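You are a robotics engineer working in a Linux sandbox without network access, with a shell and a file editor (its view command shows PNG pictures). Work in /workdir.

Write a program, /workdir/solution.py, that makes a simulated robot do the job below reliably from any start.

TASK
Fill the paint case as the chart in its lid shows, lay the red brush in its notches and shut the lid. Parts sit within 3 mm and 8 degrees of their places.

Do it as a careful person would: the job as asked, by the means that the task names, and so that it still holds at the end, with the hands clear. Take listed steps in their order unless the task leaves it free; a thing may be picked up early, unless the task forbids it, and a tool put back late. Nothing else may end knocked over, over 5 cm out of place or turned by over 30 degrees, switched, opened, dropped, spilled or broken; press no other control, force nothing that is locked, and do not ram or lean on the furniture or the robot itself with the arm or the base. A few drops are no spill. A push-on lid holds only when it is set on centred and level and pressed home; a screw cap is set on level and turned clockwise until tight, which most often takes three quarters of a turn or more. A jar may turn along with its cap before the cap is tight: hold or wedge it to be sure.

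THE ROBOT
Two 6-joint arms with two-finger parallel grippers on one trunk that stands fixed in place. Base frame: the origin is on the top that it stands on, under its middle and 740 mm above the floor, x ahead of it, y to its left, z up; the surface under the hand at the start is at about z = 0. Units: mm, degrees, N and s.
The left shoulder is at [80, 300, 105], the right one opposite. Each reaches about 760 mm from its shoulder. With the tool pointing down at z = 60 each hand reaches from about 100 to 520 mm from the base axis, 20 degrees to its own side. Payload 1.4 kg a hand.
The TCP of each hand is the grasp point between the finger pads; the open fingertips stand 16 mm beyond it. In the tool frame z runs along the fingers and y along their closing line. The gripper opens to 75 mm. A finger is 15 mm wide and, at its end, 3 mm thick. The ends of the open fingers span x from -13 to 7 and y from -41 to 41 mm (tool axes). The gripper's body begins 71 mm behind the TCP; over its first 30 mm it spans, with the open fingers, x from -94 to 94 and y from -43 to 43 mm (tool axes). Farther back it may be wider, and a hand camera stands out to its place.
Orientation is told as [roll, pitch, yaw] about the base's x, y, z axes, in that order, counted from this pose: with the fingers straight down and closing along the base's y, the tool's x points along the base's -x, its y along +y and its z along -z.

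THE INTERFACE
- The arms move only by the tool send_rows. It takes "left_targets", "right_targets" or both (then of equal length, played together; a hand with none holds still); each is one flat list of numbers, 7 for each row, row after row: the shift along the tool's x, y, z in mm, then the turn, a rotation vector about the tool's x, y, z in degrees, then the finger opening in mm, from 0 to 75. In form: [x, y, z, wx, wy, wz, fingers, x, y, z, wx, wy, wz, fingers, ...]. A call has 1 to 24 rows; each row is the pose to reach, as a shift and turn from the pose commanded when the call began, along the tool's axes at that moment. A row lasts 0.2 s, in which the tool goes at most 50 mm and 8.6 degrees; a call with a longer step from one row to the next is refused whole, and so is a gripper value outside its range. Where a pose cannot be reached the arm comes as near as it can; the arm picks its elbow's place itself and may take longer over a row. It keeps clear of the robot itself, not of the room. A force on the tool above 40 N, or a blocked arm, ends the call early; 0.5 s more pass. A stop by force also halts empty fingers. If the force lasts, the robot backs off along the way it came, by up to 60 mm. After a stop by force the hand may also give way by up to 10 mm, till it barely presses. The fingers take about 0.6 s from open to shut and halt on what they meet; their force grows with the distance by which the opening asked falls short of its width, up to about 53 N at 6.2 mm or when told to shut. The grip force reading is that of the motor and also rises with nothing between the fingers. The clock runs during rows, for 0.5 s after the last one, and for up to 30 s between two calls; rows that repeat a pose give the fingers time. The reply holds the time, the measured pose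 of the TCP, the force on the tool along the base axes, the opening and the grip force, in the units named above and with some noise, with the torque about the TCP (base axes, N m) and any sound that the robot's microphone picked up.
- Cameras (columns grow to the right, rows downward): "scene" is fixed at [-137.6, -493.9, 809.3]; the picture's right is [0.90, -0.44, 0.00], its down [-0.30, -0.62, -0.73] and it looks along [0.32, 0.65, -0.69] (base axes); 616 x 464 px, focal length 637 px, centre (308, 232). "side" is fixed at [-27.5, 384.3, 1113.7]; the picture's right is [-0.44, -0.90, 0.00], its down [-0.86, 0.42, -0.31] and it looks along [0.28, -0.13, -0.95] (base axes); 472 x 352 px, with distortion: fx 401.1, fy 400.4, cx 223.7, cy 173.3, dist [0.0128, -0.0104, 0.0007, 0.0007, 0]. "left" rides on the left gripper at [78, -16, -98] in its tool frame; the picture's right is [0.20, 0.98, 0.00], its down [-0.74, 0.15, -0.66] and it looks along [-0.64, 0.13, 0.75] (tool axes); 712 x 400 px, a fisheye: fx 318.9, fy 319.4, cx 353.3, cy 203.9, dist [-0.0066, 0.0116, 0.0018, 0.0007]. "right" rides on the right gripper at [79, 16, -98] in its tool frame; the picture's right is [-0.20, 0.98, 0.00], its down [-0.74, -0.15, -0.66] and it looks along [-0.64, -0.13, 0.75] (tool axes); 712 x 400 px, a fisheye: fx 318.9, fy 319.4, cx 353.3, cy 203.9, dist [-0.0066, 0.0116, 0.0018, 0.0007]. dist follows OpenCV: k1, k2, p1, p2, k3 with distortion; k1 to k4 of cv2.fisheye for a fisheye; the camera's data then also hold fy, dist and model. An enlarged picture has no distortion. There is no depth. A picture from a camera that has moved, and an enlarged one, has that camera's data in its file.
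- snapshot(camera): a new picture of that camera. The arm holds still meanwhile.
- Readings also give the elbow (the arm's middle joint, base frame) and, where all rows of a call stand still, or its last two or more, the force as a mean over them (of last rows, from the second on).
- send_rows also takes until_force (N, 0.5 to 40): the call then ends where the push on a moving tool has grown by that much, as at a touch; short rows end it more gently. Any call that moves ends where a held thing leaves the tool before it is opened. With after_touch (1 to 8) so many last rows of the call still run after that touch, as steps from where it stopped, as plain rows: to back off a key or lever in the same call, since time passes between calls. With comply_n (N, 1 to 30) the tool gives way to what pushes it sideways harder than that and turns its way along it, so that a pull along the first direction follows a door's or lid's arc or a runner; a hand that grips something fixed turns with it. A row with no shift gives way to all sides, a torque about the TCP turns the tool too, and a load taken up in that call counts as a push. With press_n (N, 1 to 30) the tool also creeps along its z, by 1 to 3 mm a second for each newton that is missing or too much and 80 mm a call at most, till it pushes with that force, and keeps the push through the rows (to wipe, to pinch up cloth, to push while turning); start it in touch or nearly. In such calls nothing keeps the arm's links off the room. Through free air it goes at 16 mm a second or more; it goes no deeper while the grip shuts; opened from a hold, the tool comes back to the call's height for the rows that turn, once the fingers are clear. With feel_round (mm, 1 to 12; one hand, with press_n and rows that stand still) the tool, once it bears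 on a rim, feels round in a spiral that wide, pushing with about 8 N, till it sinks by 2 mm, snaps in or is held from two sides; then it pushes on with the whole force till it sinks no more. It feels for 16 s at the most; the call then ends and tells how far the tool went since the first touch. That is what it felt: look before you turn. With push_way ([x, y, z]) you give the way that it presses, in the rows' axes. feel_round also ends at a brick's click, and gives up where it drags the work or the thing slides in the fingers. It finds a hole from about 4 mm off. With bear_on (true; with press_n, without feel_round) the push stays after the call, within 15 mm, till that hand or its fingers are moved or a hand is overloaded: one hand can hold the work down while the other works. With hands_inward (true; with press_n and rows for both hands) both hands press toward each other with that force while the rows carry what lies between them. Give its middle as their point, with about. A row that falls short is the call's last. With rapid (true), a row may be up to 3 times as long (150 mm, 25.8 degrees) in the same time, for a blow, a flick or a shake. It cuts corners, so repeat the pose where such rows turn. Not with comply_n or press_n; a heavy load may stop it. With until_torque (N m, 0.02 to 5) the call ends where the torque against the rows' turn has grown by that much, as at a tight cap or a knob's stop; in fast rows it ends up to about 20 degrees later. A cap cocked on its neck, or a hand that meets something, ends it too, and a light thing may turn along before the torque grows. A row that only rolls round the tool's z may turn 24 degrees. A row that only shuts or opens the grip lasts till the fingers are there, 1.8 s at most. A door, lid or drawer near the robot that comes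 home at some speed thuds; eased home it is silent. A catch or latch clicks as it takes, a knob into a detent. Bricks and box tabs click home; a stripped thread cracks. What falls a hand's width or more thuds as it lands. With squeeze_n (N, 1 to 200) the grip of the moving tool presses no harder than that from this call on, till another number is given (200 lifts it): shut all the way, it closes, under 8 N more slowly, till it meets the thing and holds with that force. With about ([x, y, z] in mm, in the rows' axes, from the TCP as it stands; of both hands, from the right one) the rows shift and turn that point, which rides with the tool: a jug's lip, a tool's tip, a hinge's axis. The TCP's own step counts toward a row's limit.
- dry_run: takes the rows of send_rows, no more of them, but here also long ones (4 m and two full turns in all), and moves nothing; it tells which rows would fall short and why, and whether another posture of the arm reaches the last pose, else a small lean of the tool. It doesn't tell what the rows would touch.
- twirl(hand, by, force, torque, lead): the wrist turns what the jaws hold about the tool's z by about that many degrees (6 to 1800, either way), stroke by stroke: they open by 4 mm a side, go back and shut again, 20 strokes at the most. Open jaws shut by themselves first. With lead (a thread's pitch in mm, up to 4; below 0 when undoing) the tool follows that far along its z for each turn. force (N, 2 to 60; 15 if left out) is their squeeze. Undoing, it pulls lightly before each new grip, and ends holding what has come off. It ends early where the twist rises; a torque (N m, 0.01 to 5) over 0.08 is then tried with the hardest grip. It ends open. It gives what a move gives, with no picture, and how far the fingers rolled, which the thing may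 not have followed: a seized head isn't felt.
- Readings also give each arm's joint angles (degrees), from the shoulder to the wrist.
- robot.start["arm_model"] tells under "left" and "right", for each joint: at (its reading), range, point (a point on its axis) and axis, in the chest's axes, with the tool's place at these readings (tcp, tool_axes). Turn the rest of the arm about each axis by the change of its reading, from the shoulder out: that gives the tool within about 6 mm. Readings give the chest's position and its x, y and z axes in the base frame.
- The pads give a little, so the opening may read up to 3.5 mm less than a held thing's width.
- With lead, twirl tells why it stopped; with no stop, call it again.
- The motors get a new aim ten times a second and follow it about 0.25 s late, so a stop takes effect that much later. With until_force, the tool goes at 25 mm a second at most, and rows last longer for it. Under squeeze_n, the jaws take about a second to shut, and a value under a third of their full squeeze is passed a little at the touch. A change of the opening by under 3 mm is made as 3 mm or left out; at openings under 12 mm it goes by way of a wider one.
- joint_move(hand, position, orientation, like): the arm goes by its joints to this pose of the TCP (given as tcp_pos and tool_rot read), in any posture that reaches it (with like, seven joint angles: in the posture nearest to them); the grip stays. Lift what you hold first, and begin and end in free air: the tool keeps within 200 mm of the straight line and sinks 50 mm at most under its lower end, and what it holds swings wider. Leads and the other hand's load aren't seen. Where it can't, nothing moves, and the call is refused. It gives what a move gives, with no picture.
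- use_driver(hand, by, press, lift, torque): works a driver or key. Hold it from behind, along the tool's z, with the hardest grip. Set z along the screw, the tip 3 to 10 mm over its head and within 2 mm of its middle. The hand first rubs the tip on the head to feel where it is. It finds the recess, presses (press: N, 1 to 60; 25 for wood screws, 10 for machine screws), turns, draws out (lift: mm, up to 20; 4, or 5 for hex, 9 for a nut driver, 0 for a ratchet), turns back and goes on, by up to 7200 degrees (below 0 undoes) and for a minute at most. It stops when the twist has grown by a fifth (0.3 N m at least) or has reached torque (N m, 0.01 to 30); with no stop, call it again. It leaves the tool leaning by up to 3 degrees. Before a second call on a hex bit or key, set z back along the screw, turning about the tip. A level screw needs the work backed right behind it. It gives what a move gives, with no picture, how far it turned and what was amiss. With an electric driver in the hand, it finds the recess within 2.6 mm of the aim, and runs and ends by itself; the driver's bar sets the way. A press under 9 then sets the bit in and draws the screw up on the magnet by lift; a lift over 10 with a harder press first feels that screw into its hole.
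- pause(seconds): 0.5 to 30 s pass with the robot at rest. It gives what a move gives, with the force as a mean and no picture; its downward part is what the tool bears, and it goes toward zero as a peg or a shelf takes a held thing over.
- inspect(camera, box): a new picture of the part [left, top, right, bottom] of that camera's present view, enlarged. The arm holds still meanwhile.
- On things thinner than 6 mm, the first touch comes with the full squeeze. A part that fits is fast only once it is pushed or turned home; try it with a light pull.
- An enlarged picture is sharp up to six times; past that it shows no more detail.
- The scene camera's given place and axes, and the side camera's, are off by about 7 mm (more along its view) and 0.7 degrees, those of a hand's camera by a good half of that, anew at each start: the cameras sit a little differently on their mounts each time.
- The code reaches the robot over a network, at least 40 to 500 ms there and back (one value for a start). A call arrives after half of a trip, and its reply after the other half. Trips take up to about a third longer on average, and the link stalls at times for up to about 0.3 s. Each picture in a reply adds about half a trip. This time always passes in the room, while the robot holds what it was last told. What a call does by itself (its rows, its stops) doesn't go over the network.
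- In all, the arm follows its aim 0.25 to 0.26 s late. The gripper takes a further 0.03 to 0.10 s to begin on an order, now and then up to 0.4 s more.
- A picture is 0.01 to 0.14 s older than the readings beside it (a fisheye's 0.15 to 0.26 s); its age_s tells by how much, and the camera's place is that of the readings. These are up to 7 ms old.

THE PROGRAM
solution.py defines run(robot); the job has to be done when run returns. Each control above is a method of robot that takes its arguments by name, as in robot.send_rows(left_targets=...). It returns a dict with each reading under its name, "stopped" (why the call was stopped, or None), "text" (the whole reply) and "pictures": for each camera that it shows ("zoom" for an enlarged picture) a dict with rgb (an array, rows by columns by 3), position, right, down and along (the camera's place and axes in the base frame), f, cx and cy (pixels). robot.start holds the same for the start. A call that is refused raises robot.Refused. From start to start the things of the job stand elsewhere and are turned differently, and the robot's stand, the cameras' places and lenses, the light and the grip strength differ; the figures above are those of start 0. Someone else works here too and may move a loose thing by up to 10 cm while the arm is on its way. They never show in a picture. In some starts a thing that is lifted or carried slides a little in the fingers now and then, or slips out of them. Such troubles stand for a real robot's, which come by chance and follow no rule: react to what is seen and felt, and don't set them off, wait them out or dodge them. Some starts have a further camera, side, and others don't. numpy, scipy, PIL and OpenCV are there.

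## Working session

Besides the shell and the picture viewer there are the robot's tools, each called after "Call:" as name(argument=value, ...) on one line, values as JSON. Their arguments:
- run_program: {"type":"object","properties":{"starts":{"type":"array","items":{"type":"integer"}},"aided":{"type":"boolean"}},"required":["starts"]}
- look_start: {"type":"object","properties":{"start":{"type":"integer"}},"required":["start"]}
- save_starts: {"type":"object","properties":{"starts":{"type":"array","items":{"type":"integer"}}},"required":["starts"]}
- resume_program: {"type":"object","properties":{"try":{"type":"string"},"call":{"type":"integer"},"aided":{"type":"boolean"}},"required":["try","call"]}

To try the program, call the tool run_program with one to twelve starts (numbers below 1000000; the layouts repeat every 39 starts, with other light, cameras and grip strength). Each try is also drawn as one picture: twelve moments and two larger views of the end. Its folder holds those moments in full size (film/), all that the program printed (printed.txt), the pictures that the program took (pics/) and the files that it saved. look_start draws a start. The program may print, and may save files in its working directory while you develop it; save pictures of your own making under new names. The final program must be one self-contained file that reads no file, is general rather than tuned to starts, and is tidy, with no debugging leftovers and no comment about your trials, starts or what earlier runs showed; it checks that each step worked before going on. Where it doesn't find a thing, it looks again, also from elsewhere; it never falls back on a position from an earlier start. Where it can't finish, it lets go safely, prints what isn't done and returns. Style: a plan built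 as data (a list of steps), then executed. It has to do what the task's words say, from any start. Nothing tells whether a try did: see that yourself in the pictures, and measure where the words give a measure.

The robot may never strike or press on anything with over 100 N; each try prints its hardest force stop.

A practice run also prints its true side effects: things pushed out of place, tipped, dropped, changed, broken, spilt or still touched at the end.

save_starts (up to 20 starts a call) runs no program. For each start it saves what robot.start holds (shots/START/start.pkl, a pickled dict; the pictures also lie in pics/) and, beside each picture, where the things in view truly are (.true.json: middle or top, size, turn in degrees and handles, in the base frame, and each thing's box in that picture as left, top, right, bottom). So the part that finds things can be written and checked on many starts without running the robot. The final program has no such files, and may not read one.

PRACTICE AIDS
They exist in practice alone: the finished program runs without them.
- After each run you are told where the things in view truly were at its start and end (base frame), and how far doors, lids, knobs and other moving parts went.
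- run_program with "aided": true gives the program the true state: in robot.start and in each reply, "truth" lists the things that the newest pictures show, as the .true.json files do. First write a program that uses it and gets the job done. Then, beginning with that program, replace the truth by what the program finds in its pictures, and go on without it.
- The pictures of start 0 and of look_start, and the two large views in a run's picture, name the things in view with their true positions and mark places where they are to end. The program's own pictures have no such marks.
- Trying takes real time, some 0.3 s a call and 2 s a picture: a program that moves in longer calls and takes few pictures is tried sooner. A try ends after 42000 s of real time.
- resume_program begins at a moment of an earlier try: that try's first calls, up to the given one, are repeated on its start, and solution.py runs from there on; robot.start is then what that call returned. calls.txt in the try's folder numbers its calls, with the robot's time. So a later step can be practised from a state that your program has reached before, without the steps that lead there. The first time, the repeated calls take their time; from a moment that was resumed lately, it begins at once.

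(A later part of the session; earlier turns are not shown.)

```bash
cd /workdir; f(){ awk -F'[][ ]' -v A=$2 -v B=$3 '{k=$2+0} (k>=A&&k<=B)' runs/022_start$1/dbg.txt | cut -c1-160; }; f 39 405 490 | grep -v 'pic \|travel'
```

```text
[405 p182 t765]    lodged 2 [-0.3 -0.  -0.3  0.5 -1.  -0.3]
[405 p182 t765]    lodged 3 [ 0.5  0.   0.   0.6 -0.7 -0.3]
[405 p182 t765]    lodged 7 [ 0.1  0.1  0.   0.1 -0.4 -0.4]
[405 p182 t765]    lodged 8 [ 0.8 -0.1  0.2 -0.2 -1.5  0.1]
[405 p182 t765] attempt fill well 4 of the front row
[405 p182 t765]  pick pan(407 -159 0 y83 t0) Move(19.5 left w36 (8 -0 23 y-0 t40) ->(335 204 6 y-175 t0))
[409 p184 t781]   colour [0.59 0.58 0.59] [0.52 0.51 0.51] 3.6505765977985183
[411 p185 t785]   colour [0.64 0.62 0.63] [0.54 0.53 0.53] 4.381817146273618
[411 p185 t785]   close [ 0.3  0.9  0.5  0.2  0.9 -0.5] [ 0.8  0.7 -0.1  0.8 -0.4  2.8]
[414 p185 t791]  seat_pan left 9
[420 p188 t811]   gaps [-0.9  1. ] h 23.5 pan [ 1.8  0.8 23.8  0.6  0.4 -1.2] held [ 9.7  0.  23.1] 
[422 p189 t816]   gaps [0.5 1.6] h 5.8 pan [-0.1  0.9  8.2  4.6  4.8  0.6] held [10.  -0.1 23.1] 
[424 p190 t819]   gaps [4.1 3.2] h 4.6 pan [-3.3  2.6  7.3  4.2  6.6 -0.4] held [ 9.5 -0.  23.3] 
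[427 p191 t823]   gaps [0.2 0.5] h -1.0 pan [ 0.7  0.   2.1  4.9  7.2 -0.8] held [ 9.5 -0.  23.3] sunk
[429 p192 t828]   gaps [0.5 0.7] h -5.1 pan [ 0.1  0.3 -4.8  0.4  0.8 -0.3] held [ 9.5 -0.  23.3] sunk
[429 p192 t828]   let_go left 48.0 
[431 p192 t833]   confirm_seat left pan(336 203 6 y-175 t1) 9
[432 p193 t833]    lodged 2 [-1.4 -0.2 -0.1 -0.2  0.7  0.6]
[432 p193 t833]    lodged 3 [ 0.1 -0.2  0.2 -0.1  0.5  0.2]
[432 p193 t833]    lodged 8 [-0.6 -0.1 -0.1  0.1  0.4 -0.1]
[432 p193 t833]    lodged 9 [-3.1  0.2  2.2  0.2 11.3 -0.3]
[432 p193 t833]    !! Setback the pan does not sit in its well
[432 p193 t833]  steady left
[434 p194 t835]  steady right 
[434 p194 t835] attempt fill well 4 of the front row
[434 p194 t835]  pick pan(339 203 8 y-175 t11) Move(24.2 left w36 (-1 0 25 y-0 t10) ->(336 203 6 y-175 t0))
[438 p196 t843]   colour [0.47 0.47 0.49] [0.59 0.58 0.59] 4.076710963541147
[438 p196 t843]   close [ 1.8  0.9  2.1 -0.4  0.7  0.1] [ 0.9  0.3  0.1  0.4 -0.5  2.9]
[441 p196 t848]  seat_pan left 9
[444 p198 t850]     load 0.38/122 slipped 0.96/138
[444 p198 t850]   gaps [2.  0.9] h 23.1 pan [ -1.3   0.3  20.5  -0.4 -12.    0.2] held [-2.1  0.2 29. ] 
[446 p199 t856]   gaps [-2.7  1.7] h 5.4 pan [ 3.3  1.2  7.6  3.9  4.5 -0.2] held [-2.   0.1 29. ] 
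[448 p200 t859]   gaps [3.3 3. ] h 4.1 pan [-2.5  2.5  6.9  4.9  6.1 -0.5] held [-2.   0.1 28.9] 
[452 p201 t864]   gaps [0.  0.5] h -2.8 pan [ 0.8 -0.1  0.4  5.8  6.8 -0.4] held [-2.   0.1 28.9] sunk
[454 p202 t870]   gaps [0.1 0.4] h -4.7 pan [ 0.4 -0.  -4.4  0.7  0.6 -0.2] held [-2.   0.1 28.9] sunk
[454 p202 t870]   let_go left 48.0 
[456 p202 t874]   confirm_seat left pan(334 203 6 y-175 t1) 9
[457 p203 t874]    lodged 3 [ 0.6 -0.2 -0.1  0.4 -0.6 -0.4]
[457 p203 t874]    lodged 4 [ 0.2 -0.2 -0.1  0.3  0.2 -0.1]
[457 p203 t874]    lodged 8 [ 0.8 -0.2  0.1 -0.2 -2.  -0. ]
[457 p203 t874]    lodged 9 [ 0.3  0.1  0.1 -0.3 -0.4 -0.6]
[457 p203 t874] attempt fill well 5 of the front row
[457 p203 t874]  pick pan(253 470 0 y90 t0) Move(21.2 left w36 (1 -0 24 y180 t10) ->(300 200 6 y5 t0))
[460 p205 t879]   colour [0.17 0.16 0.15] [0.17 0.16 0.15] 3.183583035010871
[462 p206 t882]   colour [0.17 0.15 0.14] [0.17 0.16 0.15] 4.073911845962644
[462 p206 t882]   close [-0.2 -0.3  0.   0.8 -0.4 -0.1] [ 0.9  0.2  0.2  0.3 -0.5  2.9]
[465 p206 t888]  seat_pan left 10
[470 p209 t896]     load 0.78/122 slipped 0.78/148
[470 p209 t896]   gaps [13.   2.2] h 8.0 pan [-11.8   1.6  12.3  -0.2  21.5   0.4] held [-16.   -0.2  33.5] 
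[472 p210 t902]     load 0.78/149 slipped 0.78/149
[472 p210 t902]   gaps [2.9 3.2] h 2.9 pan [-2.3  2.6  5.5  4.4  5.5 -0. ] held [-16.   -0.2  33.7] 
[476 p211 t908]   gaps [-3.3 -2.8] h -2.7 pan [ 4.  -3.4 -0.2  4.5  5.1 -0.3] held [-16.   -0.2  33.7] sunk
[478 p212 t910]     load 0.77/149 slipped 0.77/149
[478 p212 t910]   gaps [-2.5 -2.6] h 9.3 pan [ 3.2 -3.2 11.7  4.3  5.1 -0.2] held [-16.   -0.1  33.7] 
[480 p213 t914]     load 0.79/149 slipped 0.79/149
[480 p213 t914]   gaps [1.6 3.9] h 5.2 pan [-1.   3.3  7.9  4.6  5.6 -0.1] held [-16.   -0.2  33.8] 
[484 p214 t920]   gaps [-3.8 -2.7] h -3.0 pan [ 4.4 -3.3 -0.4  4.7  5.7 -0. ] held [-16.   -0.2  33.8] sunk
[486 p215 t922]     load 0.77/149 slipped 0.78/149
[486 p215 t922]   gaps [-3.5 -2.7] h 7.6 pan [ 4.1 -3.3 10.3  4.6  5.8 -0. ] held [-16.1  -0.1  33.8] 
[488 p216 t926]     load 0.79/149 slipped 0.79/149
[488 p216 t926]   gaps [1.3 4.3] h 6.9 pan [-0.9  3.6  9.5  4.6  5.4  0.5] held [-16.1  -0.2  33.8] 
[490 p217 t929]     load 0.80/149 slipped 0.79/149
[490 p217 t929]   gaps [3.2 2.8] h 3.8 pan [-2.4  2.3  6.5  4.6  6.1 -0.5] held [-16.   -0.2  33.7] 
```

```bash
cd /workdir; ls; ls src dev; wc -l src/*; ls /tmp/rec_22* ; cat /tmp/r1.txt /tmp/r2.txt; ps aux | grep python | head
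```

```text
dev
pics
runs
shots
solution.py
src
start0
view
dev:
allfake.sh
an_servo.py
base.py
build.sh
cal_case.py
cal_case2.py
cal_finger.py
cal_finger2.py
cal_lid.py
cal_lid2.py
cal_lid3.py
cal_pan.py
cal_pan2.py
casefit0.py
cols.pkl
ctx.py
ed.py
exp_common.py
exp_data.py
exp_dry.py
exp_ins.py
exp_lid.py
exp_pick.py
exp_servo.py
exp_survey.py
exp_world.py
fake.py
feas.py
fit6.pkl
gridview.py
harness.py
kin0.py
lib.py
logmont.py
mk_tables.py
mont.py
oracle.py
pan11.pkl
plot_layouts.py
pm.py
rec.py
replay.py
summ.py
t1.py
t10.py
t11.py
t12.py
t13.py
t14.py
t15.py
t16.py
t17.py
t18.py
t19.py
t2.py
t20.py
t3.py
t4.py
t5.py
t6.py
t7.py
t8.py
t9.py
t_all.py
t_col.py
t_find.py
t_trap.py
tables.pkl
topdown.py

src:
10_geometry.py
20_space.py
30_picture.py
40_models.py
45_table.py
47_find.py
50_arm.py
52_parts.py
55_scene.py
60_job.py
62_carry.py
64_lid.py
70_survey.py
   325 src/10_geometry.py
   135 src/20_space.py
   285 src/30_picture.py
   148 src/40_models.py
    82 src/45_table.py
   175 src/47_find.py
   235 src/50_arm.py
   144 src/52_parts.py
   194 src/55_scene.py
   134 src/60_job.py
   400 src/62_carry.py
   177 src/64_lid.py
   275 src/70_survey.py
  2709 total
agent     7386  0.0  0.1   5260  4128 ?        S    14:14   0:00 sh -c python rec.py 22_39; python rec.py 22_42
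agent     7505  0.0  0.0   4320  2644 ?        S    14:18   0:00 grep python
```

```bash
cd /workdir; cat src/30_picture.py src/40_models.py
```

```text
# ---------------------------------------------------------------------------
# Pictures
# ---------------------------------------------------------------------------

TABLE_TINT = np.exp([-0.12, 0.0, -0.22])
GREEN, WOOD, WHITE, RED, NOT_GREEN, NOT_WHITE, NOT_RED = range(7)


def ramp(value, zero, one):
    return np.clip((value - zero) / (one - zero), 0, 1)


def tints(rgb):
    """Greenness and warmth of colours: the sum and the difference of log(G/B) and log(G/R)."""
    r, g, b = np.moveaxis(np.log(rgb + 3), -1, 0)
    return 2 * g - r - b, r - b


def table_gain(rgb, fallback):
    """Channel gains that give the table top its known tint, which takes the camera's colour cast out."""
    pixels = cv2.blur(rgb, (3, 3))[::4, ::4].reshape(-1, 3)
    green, warm = tints(pixels)
    table = (np.abs(green - 0.33) < 0.07) & (np.abs(warm - 0.1) < 0.22) & (pixels[:, 1] > 50)
    if table.mean() < 0.1:
        return fallback
    return (TABLE_TINT / np.median(pixels[table] / pixels[table, 1:2], 0)).astype(np.float32)


class Picture:
    """An image with its lens.

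    pose is the camera's frame (x right, y down, z along the view), good to slack (mm) and skew (radians).
    """

    def __init__(self, data, gain=np.ones(3, np.float32)):
        self.slack, self.skew = 0.0, np.radians(1.0)
        rgb = np.asarray(data["rgb"], np.float32)
        self.gain = table_gain(rgb, gain)
        self.rgb = rgb * self.gain
        self.size = np.array(self.rgb.shape[1::-1])
        self.focal = np.array([data["f"], data.get("fy", data["f"])], float)
        self.centre = np.array([data["cx"], data["cy"]], float) - 0.5
        self.model, self.dist = data.get("model"), data.get("dist")
        axes = np.column_stack([data["right"], data["down"], data["along"]])
        self.pose = frame(Rotation.from_matrix(axes).as_matrix(), data["position"])
        self.hidden = np.zeros(self.rgb.shape[:2], np.uint8)

    @cached_property
    def kinds(self):
        """For each pixel, from 0 to 1: how much it looks like each of the kinds GREEN to NOT_RED."""
        rgb = cv2.GaussianBlur(self.rgb, (0, 0), 0.8)
        green, warm = tints(rgb)
        table = ramp(np.abs(green - 0.34), 0.17, 0.1) * ramp(np.abs(warm - 0.1), 0.36, 0.24)
        wood = ramp(warm, 0.42, 0.6) * ramp(warm, 2.0, 1.6) * ramp(green, -0.35, -0.2) * ramp(green, 0.6, 0.4)
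        white = ramp(np.abs(green), 0.22, 0.14) * ramp(np.abs(warm - 0.12), 0.5, 0.35) * ramp(rgb[..., 1], 50, 75)
        red = ramp(green, -0.4, -0.7) * ramp(warm, 0.5, 0.8)
        return np.stack([table, wood, white, red, 1 - table, 1 - white, 1 - red])

    def project(self, points):
        """Pixels of points given in the camera's frame; points behind it land far outside."""
        depth = points[..., 2:]
        xy = points[..., :2] / np.maximum(depth, 1e-3)
        if self.model == "fisheye":
            r = norm(xy)[..., None] + 1e-9
            a = np.arctan(r)
            xy = xy / r * a * (1 + sum(k * a ** (2 * n + 2) for n, k in enumerate(self.dist)))
            depth = np.where(a < 1.13, depth, -1)
        elif self.model == "radial":
            r = np.minimum(norm(xy)[..., None], 1.0)
            xy = xy * (1 + self.dist[0] * r ** 2 + self.dist[1] * r ** 4)
        return np.where(depth > 1, np.clip(xy * self.focal + self.centre, -2e4, 2e4), -2e4)

    def pixels(self, points):
        return self.project(apply(inv(self.pose), points))

    def rays(self, pixels):
        """Directions in the camera's frame."""
        xy = (np.asarray(pixels, float) - self.centre) / self.focal
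        if self.model == "fisheye":
            r = norm(xy)[..., None] + 1e-9
            a = r
            for _ in range(4):
                a = r / (1 + sum(k * a ** (2 * n + 2) for n, k in enumerate(self.dist)))
            xy = xy / r * np.tan(np.minimum(a, 1.5))
        return np.concatenate([xy, np.ones(xy.shape[:-1] + (1,))], -1)

    def on_plane(self, pixels, z):
        d = self.rays(pixels) @ self.pose[:3, :3].T
        return self.pose[:3, 3] + d * ((z - self.pose[2, 3]) / np.minimum(d[..., 2:], -1e-3))

    def at_height(self, pose, z):
        """The level frame at this height of a thing that looks as if it were at the pose."""
        way = self.pose[:3, 3] - pose[:3, 3]
        return level(shift(*way * (z - pose[2, 3]) / way[2]) @ pose, z)

    def shows(self, pixels, border=2):
        inside = ((pixels >= border) & (pixels < self.size - 1 - border)).all(-1)
        at = np.where(inside[..., None], pixels, 0).astype(int)
        return inside & (self.hidden[at[..., 1], at[..., 0]] == 0)

    def sample(self, pixels, image=None):
        image = self.rgb if image is None else image
        at = np.asarray(pixels, np.float32).reshape(-1, 2)
        padded = np.zeros((len(at) // 1024 * 1024 + 1024, 2), np.float32)
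        padded[:len(at)] = at
        values = cv2.remap(image, padded.reshape(-1, 1024, 2), None, cv2.INTER_LINEAR, borderMode=cv2.BORDER_REPLICATE)
        return values.reshape((-1,) + image.shape[2:])[:len(at)].reshape(np.shape(pixels)[:-1] + image.shape[2:])

    def hide(self, points, grow=0):
        """Mark what a convex body covers as hidden; its points are given in the camera's frame."""
        pixels = self.project(points[points[:, 2] > 12])
        pixels = pixels[(np.abs(pixels) < 1.9e4).all(1)]
        if len(pixels) > 2:
            hull = cv2.convexHull(np.round(pixels).astype(np.int32))
            cv2.fillConvexPoly(self.hidden, hull, 1)
            if grow:
                cv2.polylines(self.hidden, [hull], True, 1, 2 * int(np.ceil(grow)))

    def hide_balls(self, centres, radii):
        """Mark what balls cover as hidden; their centres are given in the base frame."""
        local = apply(inv(self.pose), centres)
        for at, point, radius in zip(self.project(local), local, radii):
            if np.abs(at).max() < 3000 and point[2] > radius:
                size = self.focal[0] * (radius / (norm(point) if self.model == "fisheye" else point[2]) + self.skew)
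                cv2.circle(self.hidden, (int(at[0]), int(at[1])), int(size), 1, -1)

    def sharpness(self, points):
        """Pixels to a millimetre at these points."""
        return self.focal[0] / norm(points - self.pose[:3, 3])

    def doubt(self, points):
        """How far off (mm) a point on the table may be placed by this picture."""
        way = self.pose[:3, 3] - points
        return 3 + self.slack + self.skew * norm(way) ** 2 / np.maximum(way[..., 2], 1)

    def eye(self, pose):
        """The camera's place in the frame of a thing."""
        return (inv(pose) @ self.pose)[..., :3, 3]


# ---------------------------------------------------------------------------
# Rough search: a thing is a set of marks, rows of point, kind, gain if it matches and loss if not
# ---------------------------------------------------------------------------

def marks(points, kind, gain=1.0, loss=1.0):
    points = np.asarray(points, float).reshape(-1, 3)
    return np.hstack([points, np.tile((kind, gain, loss), (len(points), 1))])


def likeness(picture, poses, thing, solids=()):
    """For each pose in the base frame: the marks' score, and the most that those in view could score."""
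    pixels = picture.project(apply(inv(picture.pose) @ poses, thing[:, :3]))
    shown = picture.shows(pixels, 0) & in_sight(thing[:, :3], picture.eye(poses)[..., None, :], solids)
    at = np.where(shown[..., None], pixels + 0.5, 0).astype(int)
    match = picture.kinds[thing[:, 3].astype(int), at[..., 1], at[..., 0]]
    return (shown * (match * (thing[:, 4] + thing[:, 5]) - thing[:, 5])).sum(-1), shown @ thing[:, 4]


def match(picture, poses, thing, solids=(), least=0.5):
    """The share of the best possible score; marks out of view count as misses if less than `least` are in view."""
    score, most = likeness(picture, poses, thing, solids)
    return score / np.maximum(most, least * thing[:, 4].sum())


def moves(reach, step, turn, turn_step):
    """Level shifts and turns that fill a disc and a fan."""
    def both_ways(limit, stride):
        return stride * np.arange(-int(limit / stride), int(limit / stride) + 1)
    x, y, yaw = grid(both_ways(reach, step), both_ways(reach, step), both_ways(turn, turn_step)).T
    return frame(rot(2, yaw), np.column_stack([x, y, 0 * x]))[np.hypot(x, y) <= 1.2 * reach]


def seek(score, guess, stages, keep=1):
    """Search round the guess in ever finer stages of moves; the best poses, best first."""
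    poses = guess.reshape(-1, 4, 4)
    for stage in stages:
        poses = (poses[:, None] @ stage).reshape(-1, 4, 4)
        values = np.concatenate([score(poses[k:k + 2000]) for k in range(0, len(poses), 2000)])
        stride = np.diff(np.unique(np.round(stage[:, 0, 3], 3)), append=np.inf)[0]
        best = []
        while len(best) < keep and values.max() > -np.inf:
            best.append(poses[values.argmax()])
            alike = np.abs(wrap(yaw_of(poses) - yaw_of(best[-1]))) < 25
            values[alike & (norm(poses[:, :2, 3] - best[-1][:2, 3]) < 2.5 * stride)] = -np.inf
        poses = np.array(best)
    return poses


# ---------------------------------------------------------------------------
# Fine fit: a thing is a set of edges, rows of point, direction, outward direction and kind
# ---------------------------------------------------------------------------

ANY_EDGE, WHITE_ENDS, WHITE_BEGINS, WOOD_ENDS, DARK_ENDS, RED_ENDS = range(6)
EDGE_COLOURS = np.array([(0, 0, 0), (0.4, 0, -1.0), (0.25, 0.4, 0.35), (-0.8, 0.8, 0), (0.3, 0.4, 0.3),
                         (-0.45, 0.85, 0)], np.float32)


def edge_points(a, b, outward, step, kind):
    """Rows along a straight edge, short of its ends."""
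    a, b = np.asarray(a, float), np.asarray(b, float)
    count = max(2, int(round(norm(b - a) / step)))
    points = a + np.outer((np.arange(count) + 1.0) / (count + 1), b - a)
    return np.hstack([points, np.tile(np.r_[unit(b - a), outward, kind], (count, 1))])


def outline(low, high, radius, eye, step, kind):
    """Edges along the silhouette of a box with rounded edges."""
    centre, half = np.add(high, low) / 2, np.subtract(high, low) / 2 - radius
    rows = [np.zeros((0, 10))]
    for axis in range(3):
        along, first, second = np.roll(np.eye(3), -axis, 0)
        for u, v in itertools.product((first, -first), (second, -second)):
            middle = centre + (u + v) * half
            if ((eye - middle) @ u > radius) != ((eye - middle) @ v > radius) and half[axis] > step:
                outward = unit(np.cross(along, eye - middle))
                outward *= np.sign(outward @ (u + v))
                middle = middle + radius * outward
                rows.append(edge_points(middle - along * half, middle + along * half, outward, step, kind))
    return np.vstack(rows)


def find_edges(picture, pose, edges, reach):
    """Search across the edges of a thing (pose: thing to camera). Gives pixels, normals and weights."""
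    at = picture.project(apply(pose, edges[:, :3]))
    along = unit(picture.project(apply(pose, edges[:, :3] + 0.3 * edges[:, 3:6])) - at)
    outward = picture.project(apply(pose, edges[:, :3] + 0.3 * edges[:, 6:9])) - at
    normal = along[:, ::-1] * (-1, 1)
    normal *= np.sign((normal * outward).sum(1))[:, None]
    offsets = np.arange(-np.ceil(reach) - 3, np.ceil(reach) + 3.1, 0.5)
    across = at[:, None] + offsets[:, None] * normal[:, None]
    values = sum(picture.sample(across + k * along[:, None]) for k in (-1.5, 0, 1.5)) / 3
    slope = ndimage.gaussian_filter1d(values, 2.0, axis=1, order=1)
    kind = edges[:, 9].astype(int)
    strength = (slope * EDGE_COLOURS[kind][:, None]).sum(2)
    size = norm(slope) / 2
    strength = np.where((kind == ANY_EDGE)[:, None] | (kind == WHITE_BEGINS)[:, None] & (strength > 0), size, strength)
    inner = strength[:, 1:-1]
    peak = (inner >= strength[:, :-2]) & (inner > strength[:, 2:]) & (np.abs(offsets[1:-1]) <= reach + 0.5)
    score = np.where(peak, inner * np.exp(-0.5 * (offsets[1:-1] / reach) ** 2), 0)
    k, rows = score.argmax(1) + 1, np.arange(len(edges))
    left, middle, right = strength[rows, k - 1], strength[rows, k], strength[rows, k + 1]
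    nudge = np.clip(0.5 * (left - right) / np.minimum(left - 2 * middle + right, -1e-6), -1, 1)
    found = at + (offsets[k] + 0.5 * nudge)[:, None] * normal
    weight = ramp(middle / (values.max((1, 2)) + 20), 0.005, 0.015) * (score.max(1) > 0)
    return found, normal, np.where(picture.shows(at, 4), weight * picture.shows(found, 4), np.nan)


@dataclass
class Fit:
    pose: np.ndarray
    found: float = 0.0
    shown: int = 0
    covariance: np.ndarray = None

    @property
    def share(self):
        return self.found / max(self.shown, 1)


def fit_edges(picture, guess, edges_from, reaches, spread, prior=None):
    """Move a thing (base frame) till its edges lie on the picture's, held to the prior within the spread."""
    pose = inv(picture.pose) @ guess
    prior = pose if prior is None else inv(picture.pose) @ prior
    stiffness = np.diag(1 / np.square(spread))
    probes = from_vector(np.eye(6) * 0.01)
    for reach in reaches:
        edges = edges_from(inv(pose)[:3, 3])
        found, normal, weight = find_edges(picture, pose, edges, reach)
        shown = ~np.isnan(weight)
        points, found, normal, weight = edges[shown, :3], found[shown], normal[shown], weight[shown]
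        scale = max(0.7, reach / 2.5)

        def misses(p):
            return ((picture.project(apply(p, points)) - found) * normal).sum(-1)

        for _ in range(3):
            miss = misses(pose)
            slopes = (misses(pose @ probes) - miss).T / 0.01
            w = weight / (1 + (miss / scale) ** 2) ** 2 / scale ** 2
            information = slopes.T @ (slopes * w[:, None]) + stiffness
            pull = slopes.T @ (w * miss) + stiffness @ to_vector(inv(prior) @ pose)
            pose = pose @ from_vector(-np.linalg.solve(information, pull))
    return Fit(picture.pose @ pose, weight @ (np.abs(misses(pose)) < 1.2), len(points), np.linalg.inv(information))


# ---------------------------------------------------------------------------
# How the things look
# ---------------------------------------------------------------------------

HERE = np.eye(4)
FOUR_WAYS = np.array([(1.0, 0, 0), (-1, 0, 0), (0, 1, 0), (0, -1, 0)])
PAN_MARKS = np.vstack([
    marks(grid((0,), (-9, 0, 9), (15.2,)), NOT_GREEN), marks(loop(10, 16, 15.1, 7), NOT_GREEN, 1.0, 1.5),
    marks([loop(12.1, 18.1, z, 10) for z in (3, 10)], WHITE, 0.7, 0.4),
    marks([loop(16, 22, z, 12) for z in (0, 15)], GREEN, 0.4, 0.4)])
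PAN_SOLID = [pan_block(HERE)]
BLOB_CORE = marks(grid((-6, 0, 6), (-6, 0, 6), (15,)), NOT_GREEN)
BLOB_RING = marks(apply(frame(rot(2, np.arange(0, 360, 30))), [(34, 0, 7)]), GREEN, 1.0, 0.0)
BRUSH_MARKS = np.vstack([
    marks(line((-73, 0, 0), (FERRULE[0] - 3, 0, 0), 5), RED),
    marks(grid((-65, -55, 15, 25), (-3.2, 3.2), (0,)), RED, 0.3, 0.0),
    marks(grid(np.linspace(-70, 60, 10), (-11, 11), (0,)), NOT_RED, 0.2, 1.0),
    marks(grid((-92, -84, 37, 44, 51), (0,), (0,)), NOT_RED, 0.4, 1.0),
    marks(grid((38, 46, 54, 68), (0,), (0,)), NOT_GREEN, 0.7, 0.7),
    marks(grid((35, 47, 55), (0,), (0,)), WHITE, 0.7, 0.0), marks(grid((-100, -92, -84), (0,), (0,)), NOT_WHITE, 0.3, 0.5),
    marks(grid((-90, -70, 70, 90), (-22, 22), (0,)), GREEN, 0.3, 0.0)])


def paint_edges(eye, step):
    x, y = PAINT_HALF
    return outline((-x, -y, PAINT_Z[0]), (x, y, PAINT_Z[1]), 0.0, eye, step, WHITE_BEGINS)


def pan_edges(eye, painted=True):
    """The outline of a pan and of its paint; if that is as white as the pan, the near edges of its top instead."""
    half = np.r_[PAN[:2] / 2, 0]
    rows = [outline(-half, half + (0, 0, PAINT_Z[0]), PAN_ROUND, eye, 1.5, ANY_EDGE)]
    if eye[2] > PAN[2] and painted:
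        rows.append(paint_edges(eye, 1.5))
    for outward in FOUR_WAYS if eye[2] > PAN[2] and not painted else []:
        if (eye - outward * half) @ outward > 0:
            middle, along = outward * half + (0, 0, PAINT_Z[0] - PAN_ROUND), np.cross(outward, (0, 0, 1)) * (half - 1)
            rows.append(edge_points(middle - along, middle + along, outward, 1.5, ANY_EDGE))
    return np.vstack(rows)


def turned_outline(xs, radii, eye, kind):
    """Edges along the silhouette of a body that is round about its x."""
    toward, slopes = unit(eye * (0, 1, 1)), np.gradient(radii, xs)
    cosines = (radii + slopes * (eye[0] - xs)) / (eye @ toward)
    xs, radii, slopes, cosines = (values[np.abs(cosines) < 1, None] for values in (xs, radii, slopes, cosines))
    rows = []
    for side in (1, -1):
        radial = cosines * toward + side * np.sqrt(1 - cosines ** 2) * np.cross((1, 0, 0), toward)
        points, outward = xs * (1, 0, 0) + radii * radial, unit(radial - slopes * (1, 0, 0))
        rows.append(np.hstack([points, unit(np.cross(outward, eye - points)), outward, np.full_like(xs, kind)]))
    return np.vstack(rows)


def brush_edges(eye):
    """The outlines of the red handle with its round end and of the bristles, and the ferrule's two rims."""
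    cap = np.radians(np.arange(-88, 0, 5))
    shaft = np.arange(BRUSH_END - BRUSH_HALF, FERRULE[0], 6)
    rows = [turned_outline(np.r_[shaft[0] + BRUSH_END * np.sin(cap), shaft],
                           (BRUSH_RADIUS - 0.3) * np.r_[np.cos(cap), np.ones(len(shaft))], eye, RED_ENDS),
            turned_outline(np.linspace(68, 76, 8), np.linspace(4.0, 1.2, 8), eye, ANY_EDGE)]
    for x, kind in zip(FERRULE, (RED_ENDS, WHITE_ENDS)):
        radial = rot(0, np.linspace(-45, 45, 12)) @ unit(eye * (0, 1, 1))
        rows.append(np.hstack([(x, 0, 0) + BRUSH_RADIUS * radial, np.cross((1, 0, 0), radial),
                               np.tile((1, 0, 0, kind), (len(radial), 1))]))
    return np.vstack(rows)


def seated_blocks(filled, pad):
    return [pan_block(SEATS[k], pad) for k in filled]


def well_edges(x, y):
    """The upper edges of a well's four walls."""
    half = np.r_[WELL_HALF, 0]
    rows = []
    for inward in FOUR_WAYS:
        middle, along = (x, y, TRAY_Z) - inward * half, np.cross(inward, (0, 0, 1)) * half
        rows.append(edge_points(middle - along, middle + along, inward, 4, WHITE_ENDS))
    return np.vstack(rows)


WELL_EDGES = [well_edges(*well) for well in WELLS]


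def case_edges(filled, lid, eye):
    """The edges of the white tray and the case's outline, as far as the eye sees them."""
    rows = []
    for k in set(range(len(WELLS))) - set(filled):
        top, foot = WELL_EDGES[k].copy(), WELL_EDGES[k].copy()
        top[:, 2] -= 0.15 * (((eye - top[:, :3]) * top[:, 6:9]).sum(1) > 0)
        foot[:, 2] = FLOOR_Z
        mouth = foot[:, :3] + (eye - foot[:, :3]) * (TRAY_Z - FLOOR_Z) / (eye[2] - FLOOR_Z)
        rows += [top, foot[(np.abs(mouth[:, :2] - WELLS[k]) < np.subtract(WELL_HALF, 0.8)).all(1)]]
    side, front, back = TRAY
    rows += [edge_points((s * side, front, TRAY_Z), (s * side, back, TRAY_Z), (s, 0, 0), 4, WHITE_ENDS) for s in (-1, 1)]
    rows.append(edge_points((-side, back, TRAY_Z), (side, back, TRAY_Z), (0, 1, 0), 4, WHITE_ENDS))
    heights = (TRAY_Z, FLOOR_Z) if front - eye[1] > 0.15 * eye[2] else (TRAY_Z,)
    rows += [edge_points((-side, front, z), (side, front, z), (0, -1, 0), 4 * len(heights), WHITE_ENDS) for z in heights]
    rim = outline((-CASE_HALF[0], -CASE_HALF[1], TRAY_Z - 11), (*CASE_HALF, TRAY_Z + 0.5), 1.0, eye, 8, WOOD_ENDS)
    edges = np.vstack(rows + [rim[rim[:, 1] < CASE_HALF[1] - 5]])
    covers = seated_blocks(filled, 1.5) + [Box(b.pose, b.half, 1.5) for b in notch_blocks(HERE)]
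    rows = [edges[in_sight(edges[:, :3], eye, covers)]]
    for seat in SEATS[list(filled), :3, 3]:
        rows.append(paint_edges(eye - seat, 7) + np.r_[seat, np.zeros(7)])
    edges = np.vstack(rows)
    return edges[in_sight(edges[:, :3], eye, lid_blocks(HERE, lid))]


def finger_edges(opening):
    """The outline of the open fingers' ends as the hand's camera sees it."""
    rows = []
    for s in (1, -1):
        inner = s * opening / 2
        rows += [edge_points((6.8, inner + s * 2.0, 15), (6.8, inner + s * 7.4, -12), (1, s, 0), 1.5, DARK_ENDS),
                 edge_points((-5.3, inner, 15), (-26.5, inner, -11.5), (-1, -s, 0), 2, DARK_ENDS),
                 edge_points((4, inner, 15.5), (-5, inner, 15.2), (0, -s, 0), 1, DARK_ENDS),
                 edge_points((6.8, inner + s * 1.1, 14.7), (6.8, inner + s * 2.1, 14.7), (1, 0, 1), 0.2, DARK_ENDS)]
    return np.vstack(rows)


CASE_SOLID = [block(HERE, (-CASE_HALF[0], -CASE_HALF[1], 0), (*CASE_HALF, TRAY_Z - 1))]


def tray_marks(filled):
    """Marks on the tray, in its wells and on the wood round it, and on the table outside."""
    side, front, back = TRAY
    bars = [(35.0 * k + 1.5 * np.sign(k) * (abs(k) == 3), y, TRAY_Z) for k in range(-3, 4) for y in (-24, -4, 32, 52)]
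    bands = grid(np.linspace(-105, 105, 13), (-36.5, 14, 67), (TRAY_Z,))
    wells = [(x + dx, y + dy, TRAY_Z - 1) for k, (x, y) in enumerate(WELLS) if k not in filled
             for dx, dy in grid((-6, 6), (-11, 11))]
    paints = [np.r_[WELLS[k], FLOOR_Z + PAN[2] + 1.1] + at for k in filled for at in grid((-8, 8), (-14, 14), (0,))]
    channel = grid((-100, -75, -55, -20, 0, 20, 55, 75, 100), (-52, -66), (TRAY_Z - 1,))
    outside = loop(CASE_HALF[0] + 16, CASE_HALF[1] + 16, 0, 25)
    return np.vstack([marks(bars, WHITE), marks(bands, WHITE), marks(wells, WOOD), marks(paints, NOT_WHITE, 0.7, 0.3),
                      marks(channel, WOOD),
                      marks(loop(side + 3.5, back + 3.5, TRAY_Z, 25), WOOD),
                      marks(outside[outside[:, 1] < CASE_HALF[1]], GREEN, 0.4, 0.8)])


def shut_edges(eye):
    return outline((-CASE_HALF[0], -CASE_HALF[1], 0), (*CASE_HALF, HINGE[2] + LID_OUTER), 1.0, eye, 4, WOOD_ENDS)


SHUT_MARKS = np.vstack([marks(grid(np.linspace(-116, 116, 14), np.linspace(-74, 74, 9), (HINGE[2] + LID_OUTER + 1,)), WOOD),
                        marks(loop(CASE_HALF[0] + 7, CASE_HALF[1] + 7, HINGE[2] + LID_OUTER, 10), GREEN, 1.0, 0.3)])
```

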